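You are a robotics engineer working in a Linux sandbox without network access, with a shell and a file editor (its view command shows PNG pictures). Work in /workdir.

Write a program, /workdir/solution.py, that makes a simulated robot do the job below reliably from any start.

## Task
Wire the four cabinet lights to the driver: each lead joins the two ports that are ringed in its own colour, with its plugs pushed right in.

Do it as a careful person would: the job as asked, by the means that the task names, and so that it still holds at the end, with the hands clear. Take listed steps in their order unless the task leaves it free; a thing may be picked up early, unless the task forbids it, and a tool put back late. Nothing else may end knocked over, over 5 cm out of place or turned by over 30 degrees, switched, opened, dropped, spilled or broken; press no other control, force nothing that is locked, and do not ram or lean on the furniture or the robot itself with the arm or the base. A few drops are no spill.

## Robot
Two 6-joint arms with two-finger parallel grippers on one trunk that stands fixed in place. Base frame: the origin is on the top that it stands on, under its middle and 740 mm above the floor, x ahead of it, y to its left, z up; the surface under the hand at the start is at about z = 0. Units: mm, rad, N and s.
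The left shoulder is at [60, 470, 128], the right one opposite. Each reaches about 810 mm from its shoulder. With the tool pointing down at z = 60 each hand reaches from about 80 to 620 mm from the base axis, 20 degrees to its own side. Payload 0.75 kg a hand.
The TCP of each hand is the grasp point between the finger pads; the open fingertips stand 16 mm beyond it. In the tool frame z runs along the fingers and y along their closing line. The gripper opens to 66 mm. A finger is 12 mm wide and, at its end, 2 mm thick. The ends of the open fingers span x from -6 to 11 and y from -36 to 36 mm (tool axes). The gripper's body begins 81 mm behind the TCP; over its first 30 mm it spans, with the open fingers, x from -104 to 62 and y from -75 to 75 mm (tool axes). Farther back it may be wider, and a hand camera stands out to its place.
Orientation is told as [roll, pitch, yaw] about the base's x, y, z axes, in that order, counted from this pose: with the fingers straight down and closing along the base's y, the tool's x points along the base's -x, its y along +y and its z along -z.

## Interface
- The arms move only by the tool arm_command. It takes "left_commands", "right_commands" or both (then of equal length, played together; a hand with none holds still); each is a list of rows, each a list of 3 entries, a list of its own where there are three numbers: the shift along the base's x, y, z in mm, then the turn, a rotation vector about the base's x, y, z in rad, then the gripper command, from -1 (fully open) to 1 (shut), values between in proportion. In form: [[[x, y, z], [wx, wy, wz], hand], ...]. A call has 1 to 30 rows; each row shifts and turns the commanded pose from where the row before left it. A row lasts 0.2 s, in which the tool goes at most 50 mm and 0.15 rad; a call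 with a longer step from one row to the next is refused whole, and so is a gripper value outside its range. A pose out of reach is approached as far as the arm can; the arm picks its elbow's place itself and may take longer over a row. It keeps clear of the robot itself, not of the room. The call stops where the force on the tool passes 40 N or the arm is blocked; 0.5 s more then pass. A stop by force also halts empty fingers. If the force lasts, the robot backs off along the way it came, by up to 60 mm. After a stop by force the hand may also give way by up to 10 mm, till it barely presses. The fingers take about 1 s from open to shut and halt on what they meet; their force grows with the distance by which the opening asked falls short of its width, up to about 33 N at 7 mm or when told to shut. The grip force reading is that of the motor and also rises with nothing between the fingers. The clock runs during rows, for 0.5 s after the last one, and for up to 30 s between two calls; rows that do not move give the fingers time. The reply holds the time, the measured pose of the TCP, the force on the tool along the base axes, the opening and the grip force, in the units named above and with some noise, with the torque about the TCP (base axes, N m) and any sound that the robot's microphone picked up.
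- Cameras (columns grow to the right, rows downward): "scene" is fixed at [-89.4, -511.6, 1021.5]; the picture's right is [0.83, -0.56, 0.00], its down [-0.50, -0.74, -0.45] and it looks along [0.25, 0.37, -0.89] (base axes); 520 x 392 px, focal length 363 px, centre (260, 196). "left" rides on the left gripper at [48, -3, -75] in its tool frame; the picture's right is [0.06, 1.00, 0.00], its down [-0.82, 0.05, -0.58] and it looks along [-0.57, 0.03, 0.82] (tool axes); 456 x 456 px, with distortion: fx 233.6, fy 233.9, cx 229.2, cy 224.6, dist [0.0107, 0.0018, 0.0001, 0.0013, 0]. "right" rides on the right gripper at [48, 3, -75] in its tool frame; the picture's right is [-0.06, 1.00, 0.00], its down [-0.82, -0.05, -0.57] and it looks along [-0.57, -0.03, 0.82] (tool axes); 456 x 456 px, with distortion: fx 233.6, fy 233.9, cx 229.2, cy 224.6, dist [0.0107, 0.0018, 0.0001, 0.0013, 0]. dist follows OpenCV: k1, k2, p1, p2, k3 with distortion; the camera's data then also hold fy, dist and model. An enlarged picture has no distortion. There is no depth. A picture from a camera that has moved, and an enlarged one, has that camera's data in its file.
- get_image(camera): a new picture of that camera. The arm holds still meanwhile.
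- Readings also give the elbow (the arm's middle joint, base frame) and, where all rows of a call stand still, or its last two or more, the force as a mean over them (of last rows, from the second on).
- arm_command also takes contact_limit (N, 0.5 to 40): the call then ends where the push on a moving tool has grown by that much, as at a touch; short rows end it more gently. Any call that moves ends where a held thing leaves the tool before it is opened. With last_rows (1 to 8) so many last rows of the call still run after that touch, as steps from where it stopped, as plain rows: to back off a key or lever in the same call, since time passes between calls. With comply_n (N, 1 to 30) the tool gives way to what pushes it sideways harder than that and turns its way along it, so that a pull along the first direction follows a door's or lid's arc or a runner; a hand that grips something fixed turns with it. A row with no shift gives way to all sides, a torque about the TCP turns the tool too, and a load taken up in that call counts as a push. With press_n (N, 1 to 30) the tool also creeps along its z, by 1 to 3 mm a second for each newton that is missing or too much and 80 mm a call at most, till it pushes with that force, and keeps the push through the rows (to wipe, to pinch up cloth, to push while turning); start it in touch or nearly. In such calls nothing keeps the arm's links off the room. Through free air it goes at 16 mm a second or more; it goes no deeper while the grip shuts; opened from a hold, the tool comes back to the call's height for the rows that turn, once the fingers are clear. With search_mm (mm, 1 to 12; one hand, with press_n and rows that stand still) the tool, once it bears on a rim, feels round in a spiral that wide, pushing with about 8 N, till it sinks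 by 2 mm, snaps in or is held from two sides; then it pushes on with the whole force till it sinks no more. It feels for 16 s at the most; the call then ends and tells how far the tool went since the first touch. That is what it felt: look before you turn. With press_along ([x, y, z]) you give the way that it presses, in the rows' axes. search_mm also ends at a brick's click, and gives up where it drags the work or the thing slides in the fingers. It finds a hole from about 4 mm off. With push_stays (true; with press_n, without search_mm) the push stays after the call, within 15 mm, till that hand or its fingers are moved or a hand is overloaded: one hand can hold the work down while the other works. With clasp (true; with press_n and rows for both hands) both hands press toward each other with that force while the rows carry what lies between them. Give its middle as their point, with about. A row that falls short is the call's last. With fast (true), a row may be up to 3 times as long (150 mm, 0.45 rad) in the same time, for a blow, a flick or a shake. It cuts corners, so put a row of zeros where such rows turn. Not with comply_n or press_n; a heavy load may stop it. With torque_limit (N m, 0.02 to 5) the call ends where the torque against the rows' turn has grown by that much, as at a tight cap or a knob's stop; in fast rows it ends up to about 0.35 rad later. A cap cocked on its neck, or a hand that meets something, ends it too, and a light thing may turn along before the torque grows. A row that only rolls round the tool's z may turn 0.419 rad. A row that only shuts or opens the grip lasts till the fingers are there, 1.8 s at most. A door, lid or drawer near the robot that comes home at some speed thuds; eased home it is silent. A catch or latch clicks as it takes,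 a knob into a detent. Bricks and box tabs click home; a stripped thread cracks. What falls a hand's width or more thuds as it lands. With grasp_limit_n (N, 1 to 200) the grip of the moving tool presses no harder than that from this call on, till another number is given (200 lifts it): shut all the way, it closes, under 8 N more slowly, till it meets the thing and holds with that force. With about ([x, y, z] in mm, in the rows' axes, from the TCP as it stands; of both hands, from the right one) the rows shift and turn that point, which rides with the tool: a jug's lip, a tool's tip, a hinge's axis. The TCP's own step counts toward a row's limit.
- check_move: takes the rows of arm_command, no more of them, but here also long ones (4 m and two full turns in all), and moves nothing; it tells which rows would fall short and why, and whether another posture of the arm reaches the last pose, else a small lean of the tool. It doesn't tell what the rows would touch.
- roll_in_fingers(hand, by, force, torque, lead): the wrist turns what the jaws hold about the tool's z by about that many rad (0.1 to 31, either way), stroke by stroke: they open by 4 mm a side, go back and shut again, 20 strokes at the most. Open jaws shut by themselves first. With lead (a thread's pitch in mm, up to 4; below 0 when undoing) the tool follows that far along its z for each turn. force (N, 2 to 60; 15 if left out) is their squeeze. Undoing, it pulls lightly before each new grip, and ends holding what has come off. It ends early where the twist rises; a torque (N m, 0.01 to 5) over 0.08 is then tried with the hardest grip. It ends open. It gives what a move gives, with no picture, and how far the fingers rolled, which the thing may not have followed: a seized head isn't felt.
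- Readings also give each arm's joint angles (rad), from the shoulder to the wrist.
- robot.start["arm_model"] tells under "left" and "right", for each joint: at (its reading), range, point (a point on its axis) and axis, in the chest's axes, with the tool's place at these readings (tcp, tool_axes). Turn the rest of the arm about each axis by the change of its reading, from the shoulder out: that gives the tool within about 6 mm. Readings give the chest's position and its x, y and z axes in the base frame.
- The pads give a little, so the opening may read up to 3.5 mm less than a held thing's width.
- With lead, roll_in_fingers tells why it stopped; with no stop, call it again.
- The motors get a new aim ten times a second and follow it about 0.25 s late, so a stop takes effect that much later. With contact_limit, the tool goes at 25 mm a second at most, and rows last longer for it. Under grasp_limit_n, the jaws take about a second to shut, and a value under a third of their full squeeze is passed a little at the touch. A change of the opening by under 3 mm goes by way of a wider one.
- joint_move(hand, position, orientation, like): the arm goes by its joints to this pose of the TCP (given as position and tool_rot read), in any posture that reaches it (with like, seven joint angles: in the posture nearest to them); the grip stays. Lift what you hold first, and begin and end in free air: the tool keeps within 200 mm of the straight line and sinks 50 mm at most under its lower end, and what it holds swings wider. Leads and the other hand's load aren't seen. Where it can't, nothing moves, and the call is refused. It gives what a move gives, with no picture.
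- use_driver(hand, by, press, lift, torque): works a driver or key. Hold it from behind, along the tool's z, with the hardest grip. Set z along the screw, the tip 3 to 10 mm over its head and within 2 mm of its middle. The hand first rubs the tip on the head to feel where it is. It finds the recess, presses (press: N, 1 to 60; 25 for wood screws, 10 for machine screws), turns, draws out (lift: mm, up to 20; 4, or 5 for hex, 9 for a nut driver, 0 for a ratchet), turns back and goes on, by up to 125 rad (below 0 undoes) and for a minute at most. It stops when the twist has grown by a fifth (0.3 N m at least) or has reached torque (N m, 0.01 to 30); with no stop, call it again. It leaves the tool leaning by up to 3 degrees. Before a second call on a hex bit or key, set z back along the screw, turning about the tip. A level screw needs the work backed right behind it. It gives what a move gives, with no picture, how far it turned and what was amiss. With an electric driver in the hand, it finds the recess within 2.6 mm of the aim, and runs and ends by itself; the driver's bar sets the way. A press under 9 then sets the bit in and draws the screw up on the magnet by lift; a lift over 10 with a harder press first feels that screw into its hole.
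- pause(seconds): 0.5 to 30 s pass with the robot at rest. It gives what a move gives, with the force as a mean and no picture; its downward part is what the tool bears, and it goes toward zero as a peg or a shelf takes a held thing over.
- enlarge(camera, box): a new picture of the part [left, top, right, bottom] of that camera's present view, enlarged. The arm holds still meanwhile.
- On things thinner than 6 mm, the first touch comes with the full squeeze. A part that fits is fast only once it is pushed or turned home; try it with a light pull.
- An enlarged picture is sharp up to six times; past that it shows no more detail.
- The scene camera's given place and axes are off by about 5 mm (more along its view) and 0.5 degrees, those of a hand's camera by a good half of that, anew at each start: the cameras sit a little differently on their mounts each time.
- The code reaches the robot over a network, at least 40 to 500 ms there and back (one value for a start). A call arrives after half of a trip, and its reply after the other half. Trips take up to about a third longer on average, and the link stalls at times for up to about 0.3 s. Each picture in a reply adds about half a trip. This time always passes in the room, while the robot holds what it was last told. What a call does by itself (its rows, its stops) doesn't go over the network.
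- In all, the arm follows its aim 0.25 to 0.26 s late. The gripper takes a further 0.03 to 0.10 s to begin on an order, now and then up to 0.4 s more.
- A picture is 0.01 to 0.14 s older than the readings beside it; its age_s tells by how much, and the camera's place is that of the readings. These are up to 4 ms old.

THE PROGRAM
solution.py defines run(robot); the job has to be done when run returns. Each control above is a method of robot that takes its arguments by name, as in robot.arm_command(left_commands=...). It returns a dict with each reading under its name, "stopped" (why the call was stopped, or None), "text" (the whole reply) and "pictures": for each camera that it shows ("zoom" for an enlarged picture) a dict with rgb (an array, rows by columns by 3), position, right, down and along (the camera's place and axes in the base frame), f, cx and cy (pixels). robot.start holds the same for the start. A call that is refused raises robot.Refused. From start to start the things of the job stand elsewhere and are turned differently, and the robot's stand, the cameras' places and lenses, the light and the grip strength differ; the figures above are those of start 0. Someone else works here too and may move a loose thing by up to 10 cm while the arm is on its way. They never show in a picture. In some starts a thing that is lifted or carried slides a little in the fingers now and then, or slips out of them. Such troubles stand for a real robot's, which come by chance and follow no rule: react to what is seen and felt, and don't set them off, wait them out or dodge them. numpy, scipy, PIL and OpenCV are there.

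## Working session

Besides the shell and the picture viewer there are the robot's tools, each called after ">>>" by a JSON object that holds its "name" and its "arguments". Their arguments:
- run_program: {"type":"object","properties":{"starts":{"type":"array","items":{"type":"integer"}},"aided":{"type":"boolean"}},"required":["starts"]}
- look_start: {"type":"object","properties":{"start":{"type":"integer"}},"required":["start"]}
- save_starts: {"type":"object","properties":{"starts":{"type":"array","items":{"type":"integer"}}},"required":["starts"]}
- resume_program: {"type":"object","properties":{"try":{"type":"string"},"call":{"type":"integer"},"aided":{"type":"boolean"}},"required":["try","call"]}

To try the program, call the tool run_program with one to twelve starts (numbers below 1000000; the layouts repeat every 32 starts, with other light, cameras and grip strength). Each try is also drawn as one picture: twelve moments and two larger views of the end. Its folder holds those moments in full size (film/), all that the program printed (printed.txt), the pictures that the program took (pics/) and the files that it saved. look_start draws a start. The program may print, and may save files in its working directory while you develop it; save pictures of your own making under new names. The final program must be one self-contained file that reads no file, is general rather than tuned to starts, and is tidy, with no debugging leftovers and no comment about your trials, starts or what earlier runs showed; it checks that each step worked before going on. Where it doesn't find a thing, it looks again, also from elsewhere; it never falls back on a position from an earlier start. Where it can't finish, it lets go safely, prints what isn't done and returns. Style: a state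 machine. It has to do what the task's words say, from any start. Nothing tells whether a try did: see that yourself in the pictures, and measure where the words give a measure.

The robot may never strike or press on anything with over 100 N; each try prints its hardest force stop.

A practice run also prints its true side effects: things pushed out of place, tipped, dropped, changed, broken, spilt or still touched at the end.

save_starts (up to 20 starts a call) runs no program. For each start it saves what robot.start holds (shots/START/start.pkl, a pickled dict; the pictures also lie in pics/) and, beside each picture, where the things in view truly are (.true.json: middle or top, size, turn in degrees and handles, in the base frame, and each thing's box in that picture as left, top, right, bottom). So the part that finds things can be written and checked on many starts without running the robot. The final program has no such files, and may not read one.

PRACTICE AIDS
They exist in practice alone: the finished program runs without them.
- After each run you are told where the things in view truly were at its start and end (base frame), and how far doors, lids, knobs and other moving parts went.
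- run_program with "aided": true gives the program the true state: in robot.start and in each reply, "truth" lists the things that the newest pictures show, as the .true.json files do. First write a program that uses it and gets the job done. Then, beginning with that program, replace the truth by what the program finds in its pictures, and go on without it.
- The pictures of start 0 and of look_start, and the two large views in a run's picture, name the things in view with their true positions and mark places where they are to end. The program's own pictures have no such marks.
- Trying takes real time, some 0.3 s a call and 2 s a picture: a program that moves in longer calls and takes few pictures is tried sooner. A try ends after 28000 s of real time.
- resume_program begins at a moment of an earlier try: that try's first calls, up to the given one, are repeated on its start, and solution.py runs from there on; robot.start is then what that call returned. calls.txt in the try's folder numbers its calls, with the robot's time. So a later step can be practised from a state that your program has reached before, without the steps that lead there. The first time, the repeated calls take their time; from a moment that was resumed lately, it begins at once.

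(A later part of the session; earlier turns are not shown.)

>>> {"name": "run_program", "arguments": {"starts": [1,2,3,4], "aided": true}}

```text
start 1: the program ran to its end; ended at 200 s after 134 calls; force stops 0; side effects: wi red lead b is still touched; picture: runs/016_start1/film.png
truly, at the start (base frame, mm): red light lead middle [480.0, 423.0, 3.0]; red barrel plug middle [448.0, 325.0, 7.0], turned -130.0 degrees; red barrel plug middle [490.0, 321.0, 7.0], turned -175.0 degrees; yellow light lead middle [268.0, 543.0, 3.0]; yellow barrel plug middle [241.0, 443.0, 7.0], turned -14.0 degrees; yellow barrel plug middle [283.0, 440.0, 7.0], turned -170.0 degrees; green light lead middle [383.0, -464.0, 3.0]; green barrel plug middle [363.0, -363.0, 7.0], turned -4.0 degrees; blue light lead middle [291.0, -441.0, 3.0]; cabinet light panel middle [256.0, 0.0, 21.0], turned -81.0 degrees
truly, at the end (base frame, mm): red light lead middle [307.0, 153.0, 47.0]; red barrel plug middle [402.0, 264.0, 7.0], turned 146.0 degrees; red barrel plug middle [217.0, 168.0, 75.0], turned -83.0 degrees; yellow light lead middle [268.0, 543.0, 3.0]; yellow barrel plug middle [241.0, 443.0, 7.0], turned -14.0 degrees; yellow barrel plug middle [283.0, 440.0, 7.0], turned -170.0 degrees; green light lead middle [383.0, -464.0, 3.0]; green barrel plug middle [325.0, -380.0, 7.0], turned -147.0 degrees; green barrel plug middle [363.0, -363.0, 7.0], turned -4.0 degrees; blue light lead middle [291.0, -441.0, 3.0]; blue barrel plug middle [262.0, -342.0, 7.0], turned 15.0 degrees; cabinet light panel middle [234.0, 25.0, 21.0], turned -75.0 degrees
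w th']
RESULT search7 ['snap'] [ -4.2   0.7 -11.6]
      l t115 n3 [239.6 162.6  68.2] F [-0.5 -1.1 -6.3] gap 11.6 q5 0.62 ['heard: pop']
    held [10.2  0.1 17.7] ang 39.1 ahead 3.1 q0.75
    port [240.3 157.8  31. ] q0.80 off along -2.1 across -0.3 h 8.2 az 90
   free fit:
    held [ 9.7  0.2 18.4] ang 41.0 ahead 3.2 q0.75
    held [10.2  0.1 17.8] ang 39.2 ahead 3.1 q0.75
    port [240.8 158.1  31.2] q0.63 off along -4.7 across 4.5 h 6.5 az 90
TRIAL search10 [-4.8  2.4] at [-4.5  3.2  2.4]
     landed [-4.9  2.2 -0.4]
      l t133 n6 [239.1 162.4  50.1] F [-2.   1.   0.3] gap 11.6 q5 0.64 ['the left tool went since the first touch: [1.5, 2.3, -9.3]', 'heard: snap', 'stopped in row 6 (left hand): it sank and bears again, or is held from two sides; the commanded pose is now th']
RESULT search10 ['snap'] [-3.9  0.9 -9.5]
      l t136 n3 [237.8 162.6  67.5] F [-0.7  0.7 -7.1] gap 11.6 q5 0.62 ['heard: pop']
    held [ 8.6  0.2 19. ] ang 39.1 ahead 2.6 q0.97
    port [235.5 161.8  31.2] q0.80 off along -7.7 across -3.4 h 8.5 az 90
   free fit:
    held [ 9.6  0.2 18.1] ang 33.5 ahead 2.6 q0.88
    held [ 8.8  0.3 18.7] ang 39.1 ahead 2.6 q0.96
    port [235.4 161.4  30.9] q0.80 off along 4.0 across 0.2 h 8.1 az 90
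TRIAL drag [1.7 0. ] at [ 2.3 -0.6  2.3]
     step [ 0.7 -1.   0. ]
     step [-1.3 -1.5 -0.4]
     step [-1.4 -1.7 -0.4]
     step [-1.5 -1.6 -0.4]
     step [-6.  -0.  -5.1]
      l t156 n6 [234.8 164.5  50. ] F [-0.5 -0.9  2.6] gap 11.6 q5 0.62 ['the left tool went since the first touch: [-0.1, 0.3, -3.8]', 'heard: snap', 'stopped in row 6 (left hand): it sank and bears again, or is held from two sides; the commanded pose is now th']
RESULT drag ['snap'] [-5.5  0.  -9.1]
    held [ 7.8  0.3 18.7] ang 39.0 ahead 1.8 q0.93
    port [231.1 164.5  50.7] q0.44 off along -5.2 across -0.1 h -8.3 az 90
   free fit:
    held [ 9.5  0.2 17. ] ang 30.1 ahead 1.9 q0.99
    held [ 7.7  0.3 18.8] ang 39.0 ahead 1.7 q0.92
    port [233.8 164.7  65.5] q0.56 off along -5.3 across -0.1 h -6.0 az 90
      l t168 n3 [240.4 166.1 102.7] F [ 1.3  1.3 -6. ] gap 11.6 q5 0.61 ['heard: pop']
TRIAL search7 [-4.  -3.1] at [-3.8 -4.7  3.4]
     landed [-3.4 -3.7 -1. ]
      l t193 n6 [231.4 172.5  52.3] F [11.6 -6.4  7. ] gap 11.6 q5 0.53 ['the left tool went since the first touch: [-1.6, 2.3, -4.4]']
RESULT search7 [] [ -4.    1.6 -41. ]
    held [ 7.1  0.3 18. ] ang 38.9 ahead 0.8 q0.95
Setback: the red plug and its port can't be made out
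== recover t199 pic35 left red 4

start 2: the program ran to its end; ended at 175 s after 120 calls; force stops 0; side effects: wi red lead a is still touched; picture: runs/016_start2/film.png
truly, at the start (base frame, mm): red light lead middle [443.0, 388.0, 3.0]; red barrel plug middle [490.0, 296.0, 7.0], turned -84.0 degrees; red barrel plug middle [523.0, 323.0, 7.0], turned -129.0 degrees; yellow light lead middle [337.0, 556.0, 3.0]; yellow barrel plug middle [328.0, 453.0, 7.0], turned 176.0 degrees; green light lead middle [468.0, -541.0, 3.0]; green barrel plug middle [447.0, -441.0, 7.0], turned -170.0 degrees; green barrel plug middle [489.0, -441.0, 7.0], turned -27.0 degrees; blue light lead middle [370.0, -556.0, 3.0]; blue barrel plug middle [334.0, -460.0, 7.0], turned -33.0 degrees; blue barrel plug middle [375.0, -453.0, 7.0], turned -6.0 degrees; cabinet light panel middle [340.0, -5.0, 21.0], turned -78.0 degrees
truly, at the end (base frame, mm): red light lead middle [401.0, 177.0, 42.0]; red barrel plug middle [290.0, 176.0, 69.0], turned -94.0 degrees; red barrel plug middle [519.0, 278.0, 7.0], turned -35.0 degrees; yellow light lead middle [337.0, 556.0, 3.0]; green light lead middle [468.0, -541.0, 3.0]; green barrel plug middle [447.0, -441.0, 7.0], turned -170.0 degrees; green barrel plug middle [489.0, -441.0, 7.0], turned -27.0 degrees; blue light lead middle [370.0, -556.0, 3.0]; blue barrel plug middle [334.0, -460.0, 7.0], turned -33.0 degrees; blue barrel plug middle [375.0, -453.0, 7.0], turned -6.0 degrees; cabinet light panel middle [317.0, 32.0, 32.0], turned -72.0 degrees
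, -0.1, -8.8]', 'heard: snap', 'stopped in row 6 (left hand): it sank and bears again, or is held from two sides; the commanded pose is now th']
RESULT search7 ['snap'] [ -2.4  -0.1 -11.7]
      l t88 n3 [325. 158.  70.] F [-0.3 -0.9 -6.9] gap 11.2 q5 0.80 ['heard: pop']
    held [10.8  0.2 18.9] ang 37.1 ahead 4.2 q0.83
    port [323.8 152.4  35.1] q0.89 off along -4.1 across -1.8 h 5.9 az 90
   free fit:
    held [11.2  0.1 18.1] ang 35.6 ahead 4.0 q0.83
    held [10.9  0.1 18.8] ang 37.0 ahead 4.2 q0.83
    port [323.5 151.8  35.8] q0.87 off along -5.3 across 1.6 h 7.9 az 90
TRIAL search10 [-5.3  1.8] at [-5.4  1.8  2.5]
     landed [-5.2  2.4 -1.7]
      l t104 n6 [323.4 155.8  56.6] F [ 0.1  0.7 -0.7] gap 11.5 q5 0.79 ['the left tool went since the first touch: [3.0, 1.3, -6.0]', 'stopped in row 6 (left hand): it sank and bears again, or is held from two sides; the commanded pose is now th']
RESULT search10 [] [-5.5 -0.5 -8.4]
    held [ 8.3  0.4 20.2] ang 37.0 ahead 3.0 q0.87
    port [323.  152.6  35.5] q0.80 off along -8.9 across 0.2 h 11.6 az 90
   free fit:
    held [10.6  0.2 17.2] ang 24.4 ahead 2.8 q0.88
    held [ 8.1  0.2 20.5] ang 36.9 ahead 3.0 q0.91
    port [323.1 152.8  35.4] q0.81 off along 1.9 across 0.2 h 8.1 az 90
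TRIAL drag [1.7 0. ] at [ 0.7 -0.6  2.5]
     step [ 1.5 -0.6 -1.6]
     step [ 1.1 -0.9 -1.9]
     step [ 1.1 -0.9 -2.1]
     step [-0.  -1.5 -1.9]
     step [-4.1 -2.7 -2.4]
     step [-4.4 -2.6 -2.4]
     step [-4.4 -2.7 -2.5]
     step [-4.7 -2.6 -2.5]
      l t137 n6 [322.4 157.8  53.8] F [ 1.1 -0.3 -2.3] gap 11.5 q5 0.81 ['the left tool went since the first touch: [-2.0, -2.0, -7.4]', 'stopped in row 6 (left hand): it sank and bears again, or is held from two sides; the commanded pose is now th']
RESULT drag [] [-7.6  0.4 -9.5]
    held [ 8.4  0.3 19.8] ang 36.9 ahead 2.8 q0.92
    port [317.6 154.2  51. ] q0.44 off along -6.7 across 0.1 h -8.2 az 90
   free fit:
    held [10.7  0.1 16.8] ang 25.2 ahead 2.8 q0.82
    held [ 8.5  0.3 19.6] ang 36.9 ahead 2.8 q0.89
    port [318.2 161.4  66.3] q0.44 off along -6.6 across -0.2 h -7.6 az 90
TRIAL search7 [ 0.2 -2.4] at [ 0.7 -2.2  1.8]
     landed [ 0.9 -4.7  2. ]
      l t169 n6 [312.1 182.9  55.2] F [12.4 -9.2 -0.6] gap 11.5 q5 0.68 ['the left tool went since the first touch: [-12.1, 4.3, -0.5]']
RESULT search7 [] [  9.2   3.9 -39.9]
    held [ 8.6  0.3 19.5] ang 36.9 ahead 2.7 q0.86
Setback: the red plug and its port can't be made out
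== recover t174 pic34 left red 4

start 3: the program ran to its end; ended at 257 s after 197 calls; force stops 0; side effects: wi red lead b is still touched; picture: runs/016_start3/film.png
truly, at the start (base frame, mm): red light lead middle [432.0, 545.0, 3.0]; red barrel plug middle [383.0, 454.0, 7.0], turned -140.0 degrees; red barrel plug middle [423.0, 442.0, 7.0], turned 175.0 degrees; yellow light lead middle [283.0, 536.0, 3.0]; yellow barrel plug middle [232.0, 446.0, 7.0], turned -28.0 degrees; yellow barrel plug middle [272.0, 433.0, 7.0], turned 175.0 degrees; green light lead middle [276.0, -445.0, 4.0]; green barrel plug middle [323.0, -354.0, 7.0], turned 153.0 degrees; green barrel plug middle [356.0, -379.0, 6.0], turned 139.0 degrees; blue light lead middle [283.0, -451.0, 4.0]; blue barrel plug middle [282.0, -353.0, 7.0], turned 46.0 degrees; cabinet light panel middle [280.0, 15.0, 21.0], turned -94.0 degrees
truly, at the end (base frame, mm): red light lead middle [352.0, 185.0, 45.0]; red barrel plug middle [380.0, 319.0, 7.0], turned 175.0 degrees; red barrel plug middle [278.0, 176.0, 65.0], turned -99.0 degrees; yellow light lead middle [283.0, 536.0, 3.0]; yellow barrel plug middle [232.0, 446.0, 7.0], turned -28.0 degrees; yellow barrel plug middle [272.0, 433.0, 7.0], turned 175.0 degrees; green light lead middle [276.0, -445.0, 4.0]; green barrel plug middle [323.0, -354.0, 7.0], turned 153.0 degrees; green barrel plug middle [356.0, -379.0, 6.0], turned 139.0 degrees; blue light lead middle [283.0, -451.0, 4.0]; blue barrel plug middle [235.0, -354.0, 7.0], turned 14.0 degrees; blue barrel plug middle [282.0, -353.0, 7.0], turned 46.0 degrees; cabinet light panel middle [259.0, 29.0, 21.0], turned -88.0 degrees
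 45.2] q0.81 off along -4.3 across -5.4 h 7.7 az 90
   free fit:
    held [11.1  0.1 19.3] ang 40.8 ahead 4.8 q0.88
    held [11.1  0.1 19.4] ang 41.0 ahead 4.9 q0.88
    port [295.6 172.7  44.7] q0.85 off along 2.8 across -0.1 h 9.0 az 90
TRIAL drag [1.7 0. ] at [0.5 0.5 2.3]
     step [ 2.3 -0.8 -1. ]
     step [ 1.9 -1.3 -1.1]
     step [-1.6 -2.1 -3.8]
      l t216 n6 [299.7 180.3  64.2] F [-0.2 -1.6 -0.1] gap 11.3 q5 0.82 ['the left tool went since the first touch: [0.2, 0.0, -5.1]', 'heard: snap', 'stopped in row 6 (left hand): it sank and bears again, or is held from two sides; the commanded pose is now th']
RESULT drag ['snap'] [ -1.3  -3.2 -10.4]
      l t219 n3 [298.5 179.5  82.3] F [-1.  -1.6 -7.2] gap 11.3 q5 0.83 ['heard: pop']
    held [11.1  0.1 19.3] ang 41.0 ahead 4.8 q0.88
    port [290.1 174.8  44.8] q0.91 off along -4.5 across -5.6 h 7.9 az 90
   free fit:
    held [11.1  0.1 19.3] ang 41.0 ahead 4.8 q0.88
    held [11.   0.1 19.4] ang 41.0 ahead 4.8 q0.88
    port [290.2 175.2  44.6] q0.83 off along 1.2 across 3.1 h 8.2 az 90
TRIAL search7 [0.7 1.8] at [0.3 1.5 1.7]
     landed [ 0.4  1.5 -1.4]
      l t233 n6 [294.4 182.6  64.4] F [-1.9 -0.4  1.7] gap 11.3 q5 0.81 ['the left tool went since the first touch: [3.0, -2.1, -9.0]', 'heard: snap', 'stopped in row 6 (left hand): it sank and bears again, or is held from two sides; the commanded pose is now th']
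RESULT search7 ['snap'] [ -2.   -3.7 -10. ]
      l t236 n3 [293.2 182.9  82.5] F [-1.3 -1.  -6.6] gap 11.3 q5 0.82 ['heard: pop']
    held [11.   0.1 19.4] ang 41.0 ahead 4.8 q0.88
    port [285.6 177.2  45. ] q0.85 off along -4.0 across -5.0 h 7.9 az 90
   free fit:
    held [11.1  0.1 19.2] ang 40.8 ahead 4.8 q0.88
    held [11.   0.2 19.4] ang 41.0 ahead 4.8 q0.81
    port [285.  177.1  44.3] q0.81 off along -1.3 across 3.8 h 8.9 az 90
TRIAL search10 [-1.5  3.4] at [-1.8  3.4  1.8]
     landed [-2.3  3.3 -1.1]
      l t253 n6 [290.5 184.4  64.5] F [-0.5  0.4  1.8] gap 11.3 q5 0.85 ['the left tool went since the first touch: [6.3, 0.4, -9.4]', 'heard: snap', 'stopped in row 6 (left hand): it sank and bears again, or is held from two sides; the commanded pose is now th']
RESULT search10 ['snap'] [-2.2 -4.1 -9.4]
      l t256 n3 [289.6 183.3  83. ] F [ 0.1 -1.3 -6.7] gap 11.3 q5 0.86 ['heard: pop']
    held [11.   0.1 19.3] ang 41.0 ahead 4.7 q0.88
    port [280.8 178.5  45.2] q0.83 off along -5.1 across -5.0 h 8.5 az 90
   free fit:
    held [11.2  0.1 19. ] ang 40.0 ahead 4.6 q0.88

start 4: the program ran to its end; ended at 256 s after 170 calls; force stops 0; side effects: wi red lead b is still touched; picture: runs/016_start4/film.png
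truly, at the start (base frame, mm): red light lead middle [321.0, 570.0, 3.0]; red barrel plug middle [301.0, 469.0, 7.0], turned -123.0 degrees; red barrel plug middle [343.0, 470.0, 7.0], turned -167.0 degrees; yellow light lead middle [248.0, 570.0, 3.0]; yellow barrel plug middle [218.0, 471.0, 7.0], turned -16.0 degrees; yellow barrel plug middle [259.0, 467.0, 7.0], turned -172.0 degrees; green light lead middle [306.0, -472.0, 3.0]; green barrel plug middle [333.0, -373.0, 7.0], turned 162.0 degrees; green barrel plug middle [370.0, -392.0, 7.0], turned -47.0 degrees; blue light lead middle [251.0, -504.0, 4.0]; cabinet light panel middle [283.0, -5.0, 21.0], turned -103.0 degrees
truly, at the end (base frame, mm): red light lead middle [339.0, 113.0, 70.0]; red barrel plug middle [356.0, 221.0, 10.0], turned -174.0 degrees; red barrel plug middle [277.0, 148.0, 68.0], turned -100.0 degrees; yellow light lead middle [248.0, 570.0, 3.0]; yellow barrel plug middle [218.0, 471.0, 7.0], turned -16.0 degrees; yellow barrel plug middle [259.0, 467.0, 7.0], turned -172.0 degrees; green light lead middle [306.0, -472.0, 3.0]; green barrel plug middle [333.0, -373.0, 7.0], turned 162.0 degrees; green barrel plug middle [370.0, -392.0, 7.0], turned -47.0 degrees; blue light lead middle [251.0, -504.0, 4.0]; blue barrel plug middle [223.0, -404.0, 6.0], turned -176.0 degrees; blue barrel plug middle [265.0, -402.0, 6.0], turned -176.0 degrees; cabinet light panel middle [263.0, 10.0, 21.0], turned -96.0 degrees
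p'] [ -0.6  -0.3 -10.2]
      l t192 n3 [314.8 160.9  74.9] F [ 0.1 -0.5 -6.5] gap 11.7 q5 0.81 ['heard: pop']
    held [10.3  0.3 17.2] ang 39.2 ahead 2.8 q1.00
    port [311.2 156.5  39.1] q0.83 off along -4.9 across -3.9 h 7.6 az 90
   free fit:
    held [10.5  0.2 16.8] ang 38.4 ahead 2.7 q1.00
    held [10.3  0.3 17.1] ang 39.2 ahead 2.8 q1.00
    port [311.3 156.6  39.3] q0.80 off along 1.5 across -1.2 h 8.8 az 90
TRIAL drag [1.7 0. ] at [2.3 0.2 1.3]
     step [-0.4  0.5 -2.1]
     step [-0.4  0.4 -2.4]
     step [-0.4  0.4 -2.7]
     step [-0.2  0.5 -3.4]
      l t206 n6 [311.5 164.3  57.2] F [-3.  -0.3 -0.3] gap 11.7 q5 0.79 ['the left tool went since the first touch: [-0.1, 0.3, -6.9]', 'heard: snap', 'stopped in row 6 (left hand): it sank and bears again, or is held from two sides; the commanded pose is now th']
RESULT drag ['snap'] [ -0.1  -0.2 -10. ]
      l t209 n3 [309.9 163.6  74.5] F [-0.6 -1.3 -6.4] gap 11.7 q5 0.80 ['heard: pop']
    held [10.4  0.3 17. ] ang 39.2 ahead 2.8 q1.00
    port [307.  158.7  39. ] q0.81 off along -4.0 across -3.4 h 7.7 az 90
   free fit:
    held [10.5  0.3 16.9] ang 39.0 ahead 2.7 q1.00
    held [10.4  0.2 17.1] ang 39.2 ahead 2.8 q1.00
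    port [306.9 159.   38.8] q0.80 off along -0.0 across 2.2 h 8.3 az 90
TRIAL search7 [-0.3  2.9] at [-0.3  2.6  2.4]
     landed [-0.3  2.5 -0.9]
      l t222 n6 [306.6 166.5  56.9] F [ 0.1 -0.4  0.9] gap 11.7 q5 0.78 ['the left tool went since the first touch: [0.0, 0.2, -6.0]', 'heard: snap', 'stopped in row 6 (left hand): it sank and bears again, or is held from two sides; the commanded pose is now th']
RESULT search7 ['snap'] [-0.5  0.1 -9.8]
      l t225 n3 [304.4 166.6  74.4] F [-0.1 -1.7 -6.6] gap 11.7 q5 0.78 ['heard: pop']
    held [10.3  0.3 17.1] ang 39.2 ahead 2.8 q1.00
    port [303.  161.   38.8] q0.87 off along -3.6 across -2.3 h 7.2 az 90
   free fit:
    held [10.6  0.3 16.7] ang 38.5 ahead 2.7 q1.00
    held [10.3  0.3 17.2] ang 39.1 ahead 2.8 q0.99
    port [302.6 161.   38.9] q0.78 off along -7.0 across -0.8 h 8.4 az 90
TRIAL search10 [-5.4  1.6] at [-5.2  1.6  2.1]
     landed [-6.2  1.8 -1. ]
      l t250 n6 [296.7 158.1  65.7] F [ 0.2  4.9 16. ] gap 11.7 q5 0.75 ['the left tool went since the first touch: [-5.2, -3.8, -0.3]']
RESULT search10 [] [-11.5   5.6  -1.7]
    held [10.3  0.3 17. ] ang 39.1 ahead 2.7 q0.88
    port [302.1 161.6  37.9] q0.80 off along -10.9 across 19.3 h 11.5 az 90
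   free fit:
    held [10.4  0.3 16.9] ang 39.0 ahead 2.7 q0.88
```

```bash
cd /workdir; ls; ls src dev; wc -l src/*.py; cat dev/build.sh; cat src/p0_head.py src/p1_vision.py
```

```text
__pycache__
dev
pics
runs
shots
solution.py
src
src_old
start0
view
dev:
base.py
build.sh
e1.py
e2.py
e3.py
e4.py
e5.py
e6.py
ecommon.py
kin.py
last.sh
lib.py
m.py
mont.py
pics.sh
t1.py
t10.py
t11.py
t12.py
t13.py
t14.py
t15.py
t2.py
t3.py
t4.py
t5.py
t6.py
t7.py
t8.py
t9.py

src:
p0_head.py
p1_vision.py
p1b_panel.py
p2_arm.py
p3_room.py
p4_job.py
p9_dev.py
   73 src/p0_head.py
  310 src/p1_vision.py
  201 src/p1b_panel.py
  223 src/p2_arm.py
   90 src/p3_room.py
  382 src/p4_job.py
   44 src/p9_dev.py
 1323 total
#!/bin/bash
cd /workdir; if [ "$1" = final ]; then cat src/p[0-8]*.py > solution.py; else cat src/p*.py $1 > solution.py; fi; python3 -m py_compile solution.py && wc -l solution.py
import itertools
import re

import cv2
import numpy as np
from scipy.optimize import least_squares
from scipy.spatial.transform import Rotation

UP = np.array([0.0, 0.0, 1.0])
rad = np.radians


class Trouble(Exception):
    """A step didn't work."""


# ---------------------------------------------------------------- geometry

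def unit(v):
    v = np.asarray(v, float)
    return v / np.maximum(np.linalg.norm(v, axis=-1, keepdims=True), 1e-9)


def norm(v):
    return float(np.linalg.norm(v))


def turn(rotvec):
    return Rotation.from_rotvec(rotvec).as_matrix()


def rotvec_of(matrix):
    return Rotation.from_matrix(matrix).as_rotvec()


def rot_y(a):
    c, s = np.cos(a), np.sin(a)
    return np.array([[c, 0, s], [0, 1, 0], [-s, 0, c]])


def rot_z(a):
    c, s = np.cos(a), np.sin(a)
    return np.array([[c, -s, 0], [s, c, 0], [0, 0, 1]])


def heading(a):
    return np.array([np.cos(a), np.sin(a), 0.0])


def bearing(v):
    return float(np.arctan2(v[1], v[0]))


def wrap(a):
    return (a + np.pi) % (2 * np.pi) - np.pi


def angle_between(a, b):
    return float(np.arccos(np.clip(unit(a) @ unit(b), -1, 1)))


def shortest_turn(a, b):
    """The least rotation that takes direction a to direction b."""
    return turn(unit(np.cross(a, b)) * angle_between(a, b))


FINGERS_DOWN = np.diag([-1.0, 1.0, -1.0])


def leaning(azimuth, lean):
    """Tool axes with the camera's side towards `azimuth`; a lean above 0 lowers that side."""
    return rot_z(azimuth + np.pi) @ rot_y(-lean) @ FINGERS_DOWN


# ---------------------------------------------------------------- pictures

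HUES = {"red": (2, 9, 16), "yellow": (50, 14, 22), "green": (128, 22, 40), "blue": (219, 16, 30)}


class View:
    """A picture with its camera, placed in the base frame as the arm reads it."""

    def __init__(self, picture):
        self.rgb = cv2.GaussianBlur(np.asarray(picture["rgb"], np.float32), (0, 0), 0.7)
        self.pos = np.array(picture["position"], float)
        axes = np.stack([picture["right"], picture["down"], picture["along"]], 1)
        self.axes = Rotation.from_matrix(axes).as_matrix()
        self.focal = np.array([picture["f"], picture.get("fy", picture["f"])], float)
        self.centre = np.array([picture["cx"], picture["cy"]], float) - 0.5
        self.dist = np.array(picture.get("dist", np.zeros(5)), float)
        self.size = np.array(self.rgb.shape[1::-1])
        self._tints = {}

    def depth(self, points):
        return (np.asarray(points) - self.pos) @ self.axes[:, 2]

    def project(self, points):
        local = (np.asarray(points, float) - self.pos) @ self.axes
        xy = np.clip(local[..., :2] / np.maximum(local[..., 2:], 1.0), -2, 2)
        if self.dist.any():
            k1, k2, p1, p2, k3 = self.dist
            x, y = xy[..., 0], xy[..., 1]
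            r2 = np.minimum(x * x + y * y, 2.5)
            gain = 1 + r2 * (k1 + r2 * (k2 + r2 * k3))
            xy = np.stack([x * gain + 2 * p1 * x * y + p2 * (r2 + 2 * x * x),
                           y * gain + p1 * (r2 + 2 * y * y) + 2 * p2 * x * y], -1)
        return xy * self.focal + self.centre

    def rays(self, pixels):
        xy = (np.asarray(pixels, float).reshape(-1, 1, 2) - self.centre) / self.focal
        xy = cv2.undistortPoints(xy, np.eye(3), self.dist)[:, 0]
        return np.c_[xy, np.ones(len(xy))] @ self.axes.T

    def on_level(self, pixels, z):
        rays = self.rays(pixels)
        return self.pos + rays * ((z - self.pos[2]) / np.minimum(rays[:, 2:], -1e-3))

    def shows(self, pixels, margin=2):
        return ((pixels >= margin) & (pixels <= self.size - 1 - margin)).all(-1)

    def pixels_per_mm(self, point):
        return self.focal[0] / max(float(self.depth(point)), 20.0)

    def tint(self, colour):
        """How strongly each pixel has this colour: its saturation, where the hue is right."""
        if colour not in self._tints:
            hue, full, none = HUES[colour]
            hsv = cv2.cvtColor(self.rgb / 255, cv2.COLOR_RGB2HSV)
            off = np.abs((hsv[..., 0] - hue + 180) % 360 - 180)
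            gate = np.clip((none - off) / (none - full), 0, 1)
            lit = np.clip((hsv[..., 2] - 0.07) / 0.1, 0, 1)
            self._tints[colour] = (hsv[..., 1] * gate * lit).astype(np.float32)
        return self._tints[colour]

    def whiteness(self):
        """1 where a pixel is light and without colour, 0 where it is dark or coloured."""
        if "white" not in self._tints:
            high, low = self.rgb.max(2), self.rgb.min(2)
            grey = np.clip((0.3 - (high - low) / (high + 1)) / 0.15, 0, 1)
            self._tints["white"] = (grey * np.clip((high - 80) / 60, 0, 1)).astype(np.float32)
        return self._tints["white"]


def sample(image, pixels):
    """Bilinear samples of a picture at an array of pixel positions."""
    shape = pixels.shape[:-1]
    flat = pixels.reshape(-1, 2).astype(np.float32)
    rows = -(-len(flat) // 1024)
    grid = np.zeros((rows * 1024, 2), np.float32)
    grid[:len(flat)] = flat
    out = cv2.remap(image, grid.reshape(rows, 1024, 2), None, cv2.INTER_LINEAR,
                    borderMode=cv2.BORDER_REPLICATE)
    return out.reshape((-1,) + image.shape[2:])[:len(flat)].reshape(shape + image.shape[2:])


def find_edges(view, colour, pixels, normals, reach, least=0.09):
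    """Along each outward normal, where the colour ends. Gives the places, whether each is
    a clear edge, and the colour just outside it."""
    step, half = 0.5, 6
    n = int(np.ceil(reach / step))
    along = np.arange(-n - half, n + half + 1) * step
    track = pixels[:, None] + normals[:, None] * along[None, :, None]
    tint = sample(view.tint(colour), track)
    total = np.concatenate([np.zeros((len(pixels), 1)), np.cumsum(tint, 1)], 1)
    mid = np.arange(half, half + 2 * n + 1)
    inside = (total[:, mid] - total[:, mid - half]) / half
    outside = (total[:, mid + half + 1] - total[:, mid + 1]) / half
    fall = inside - outside
    best = np.argmax(fall * (1 - 0.35 * (along[mid] / max(reach, 1)) ** 2), 1)
    index = np.arange(len(pixels))
    coarse = along[mid][best]
    good = (fall[index, best] > least) & (inside[index, best] > 0.25)

    # The edge itself lies where a pixel is an even mixture of the two sides.
    fine = np.arange(-8, 9) * step
    rgb = sample(view.rgb, pixels[:, None] + normals[:, None] * (coarse[:, None] + fine)[..., None])
    inner, outer = rgb[:, :3].mean(1), rgb[:, -3:].mean(1)
    across = inner - outer
    share = np.einsum("ijk,ik->ij", rgb - outer[:, None], across) / ((across ** 2).sum(1)[:, None] + 1)
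    shift = np.clip(share[:, 2:-2], 0, 1).sum(1) * step - 6.5 * step
    found = pixels + normals * (coarse + np.clip(shift, -2, 2))[:, None]
    return found, good & view.shows(found, 4), outer


def image_normals(view, points, outward, tangents):
    """Unit normals in the picture of a curve in space, on the side of `outward`."""
    base = view.project(points)
    along = unit(view.project(points + 0.1 * tangents) - base)
    normals = np.stack([along[:, 1], -along[:, 0]], 1)
    side = np.sign(((view.project(points + 0.1 * outward) - base) * normals).sum(1))
    return base, normals * side[:, None]


# ---------------------------------------------------------------- plugs

PIN_LENGTH, PIN_RADIUS = 9.5, 2.75
BODY_LENGTH, BODY_RADIUS = 24.0, 6.5
SLEEVE_LENGTH, SLEEVE_RADII = 10.0, (4.4, 2.7)


class Plug:
    """A plug's pose: the middle of the face that the pin stands on, and the way the pin points."""

    def __init__(self, face, axis, quality=0.0):
        self.face, self.axis, self.quality = np.array(face, float), unit(axis), quality

    def at(self, s):
        return self.face + self.axis * s

    @property
    def tip(self):
        return self.at(PIN_LENGTH)

    @property
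    def middle(self):
        return self.at(-BODY_LENGTH / 2)

    @property
    def tail(self):
        return self.at(-BODY_LENGTH - SLEEVE_LENGTH)

    @property
    def dip(self):
        """The angle by which the pin points below the level."""
        return float(np.arcsin(-self.axis[2]))

    @property
    def bottom(self):
        rim = BODY_RADIUS * np.cos(self.dip)
        return min(self.tip[2] - 0.3 * rim, self.face[2] - rim, self.at(-BODY_LENGTH)[2] - rim)

    def moved(self, axes, shift):
        return Plug(axes @ self.face + shift, axes @ self.axis, self.quality)


def plug_outline(plug, eye):
    """Points of the coloured part's outline seen from `eye`, with their outward
    directions, tangents and the name of the stretch that each belongs to."""
    a = plug.axis
    offset = eye - plug.face
    ahead = offset @ a
    near = offset - ahead * a
    distance = max(norm(near), 2 * BODY_RADIUS)
    near = unit(near)
    side = np.cross(a, near)
    parts = []

    def flank(name, s, r):
        for sign in (1, -1):
            k = (r / distance)[:, None]
            out = k * near + sign * np.sqrt(1 - k * k) * side
            parts.append((plug.face + s[:, None] * a + r[:, None] * out, out, np.tile(a, (len(s), 1)), name))

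    def rim(name, s, t, sign, way):
        t = t[:, None] / BODY_RADIUS
        c = np.sqrt(1 - t * t)
        points = plug.at(s) + BODY_RADIUS * (sign * c * near + t * side)
        parts.append((points, np.tile(way * a, (len(t), 1)), c * side - sign * t * near, name))

    flank("flank", np.linspace(-1, -23, 23), np.full(23, BODY_RADIUS))
    s = np.linspace(0.3, 0.9, 6)
    flank("sleeve", -BODY_LENGTH - s * SLEEVE_LENGTH, SLEEVE_RADII[0] + s * np.diff(SLEEVE_RADII))
    t = np.array([3.4, 3.9, 4.4, 4.9, 5.3, 5.7])
    rim("front", 0.0, np.r_[t, -t], 1 if ahead < 0 else -1, 1)
    rim("neck", 0.0, np.linspace(-2.6, 2.6, 7), 1, 1)
    t = np.array([5.2, 5.5, 5.8])
    rim("rear", -BODY_LENGTH, np.r_[t, -t], 1 if ahead > -BODY_LENGTH else -1, -1)
    names = np.concatenate([[p[3]] * len(p[0]) for p in parts])
    return [np.concatenate([p[k] for p in parts]) for k in range(3)] + [names]


def fit_plug(view, colour, guess, prior, reaches=(3.0, 2.0, 1.0, 0.6), usable=None):
    """Fit a plug's outline to the picture. `prior(plug)` gives further residuals."""
    plug = guess
    for reach in reaches:
        scale = view.pixels_per_mm(plug.middle)
        points, outward, tangents, names = plug_outline(plug, view.pos)
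        pixels, normals = image_normals(view, points, outward, tangents)
        found, good, _ = find_edges(view, colour, pixels, normals, max(reach * scale, 1.5))
        wanted = view.shows(pixels, 4)
        if (view.pos - plug.face) @ plug.axis > 0:
            wanted &= names != "neck"
        if usable:
            wanted &= usable(points, names)
        good &= wanted
        if good.sum() < 10:
            return Plug(plug.face, plug.axis, 0.0)
        across = np.linalg.svd(plug.axis[None])[2][1:]
        tolerance = max(0.5, 0.25 * reach * scale) if reach > 0.7 else 0.5

        def varied(x, base=plug, across=across):
            axis = unit(base.axis + 0.05 * x[3:] @ across)
            return Plug(base.middle + x[:3] + axis * BODY_LENGTH / 2, axis)

        def misses(x):
            model = view.project(plug_outline(varied(x), view.pos)[0])
            return ((model - found) * normals).sum(1)

        def cost(x):
            miss = misses(x)[good] / tolerance
            return np.r_[np.sign(miss) * np.sqrt(np.log1p(miss ** 2)), prior(varied(x))]

        x = least_squares(cost, np.zeros(5), method="lm", max_nfev=90).x
        close = good & (np.abs(misses(x)) < max(1.0, 0.25 * scale))
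        plug = varied(x)
        parts = [wanted & np.isin(names, part) for part in (["flank"], ["sleeve"], ["front", "neck"], ["rear"])]
        plug.quality = np.mean([close[part].mean() for part in parts if part.any()])
    return plug


def patch(s_range, t_values, count):
    s, t = np.meshgrid(np.linspace(*s_range, count), t_values)
    return np.stack([s.ravel(), t.ravel()], 1)


PLUG_PATCHES = {
    "front": patch((-11, -2), (-4.5, -2, 2, 4.5), 3),
    "back": patch((-22, -13), (-4.5, -2, 2, 4.5), 3),
    "sleeve": patch((-32, -26), (-1, 1), 3),
    "pin": patch((3, 7), (-1, 1), 3),
    "left": patch((-22, -2), (9, 10.5), 5),
    "right": patch((-22, -2), (-9, -10.5), 5),
    "waist": patch((-34, -28), (-6.5, 6.5), 3),
}


def plug_candidates(view, colour, level, most=6):
    """Places in the picture that look like a plug lying with its axis at height `level`."""
    tint = view.tint(colour)
    rows, columns = np.nonzero(cv2.erode(tint, np.ones((3, 3), np.uint8)) > 0.3)
    if not len(rows):
        return []
    spots = view.on_level(np.c_[columns, rows], level)
    spots = spots[np.linalg.norm(spots - view.pos, axis=1) < 650]
    spots = np.unique(np.round(spots / [2, 2, 1]), axis=0) * [2, 2, 1]
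    if not len(spots):
        return []
    circle = np.array([4.2 * heading(a) for a in np.arange(8) * np.pi / 4])
    thick = np.sort(sample(tint, view.project(spots[:, None] + circle)), 1)[:, 1]
    spots = spots[np.argsort(-thick)[:min(int((thick > 0.27).sum()), 2500)]]
    if not len(spots):
        return []

    yaws = np.arange(36) * np.pi / 18
    scores = np.zeros((len(spots), len(yaws)))
    for k, yaw in enumerate(yaws):
        frame = np.stack([heading(yaw), heading(yaw + np.pi / 2)])
        mean = {name: sample(tint, view.project(spots[:, None] + (points + [12, 0]) @ frame)).mean(1)
                for name, points in PLUG_PATCHES.items()}
        body = np.minimum(np.minimum(mean["front"], mean["back"]), mean["sleeve"] * 1.3)
        around = 0.4 * mean["pin"] + 0.2 * (mean["left"] + mean["right"] + mean["waist"])
        scores[:, k] = body - around
    best = scores.max(1)
    found = []
    while len(found) < most and best.max() > 0.12:
        i = int(np.argmax(best))
        axis = heading(yaws[np.argmax(scores[i])])
        found.append(Plug(spots[i] + 12 * axis, axis, best[i]))
        best[np.linalg.norm(spots - spots[i], axis=1) < 11] = 0
    return found


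def refit_plug(view, colour, guess, level_doubt=12.0, reaches=(3.0, 2.0, 1.0, 0.6)):
    """Fit a loose plug. It may lie flat or rest on its pin with the cable holding its tail up."""
    def prior(plug):
        dip = -plug.axis[2]
        return [(plug.middle[2] - guess.middle[2]) / level_doubt, dip / (0.3 if dip > 0 else 0.06)]

    plug = fit_plug(view, colour, guess, prior, reaches)
    if sample(view.tint(colour), view.project([plug.at(s) for s in (5, 6.5, 8)])).mean() > 0.4:
        plug.quality *= 0.8
    return plug


def loose_plugs(view, colour, levels, may_be):
    """The loose plugs of a colour in a close picture, the best fit first."""
    guesses = [guess for level in levels for guess in plug_candidates(view, colour, level, 4) if may_be(guess)]
    kept = []
    for plug in sorted((refit_plug(view, colour, guess) for guess in guesses), key=lambda p: -p.quality):
        apart = [angle_between(plug.middle - view.pos, k.middle - view.pos) * view.depth(k.middle) for k in kept]
        if plug.quality > 0.6 and min(apart, default=99) > 9:
            kept.append(plug)
    return kept
```

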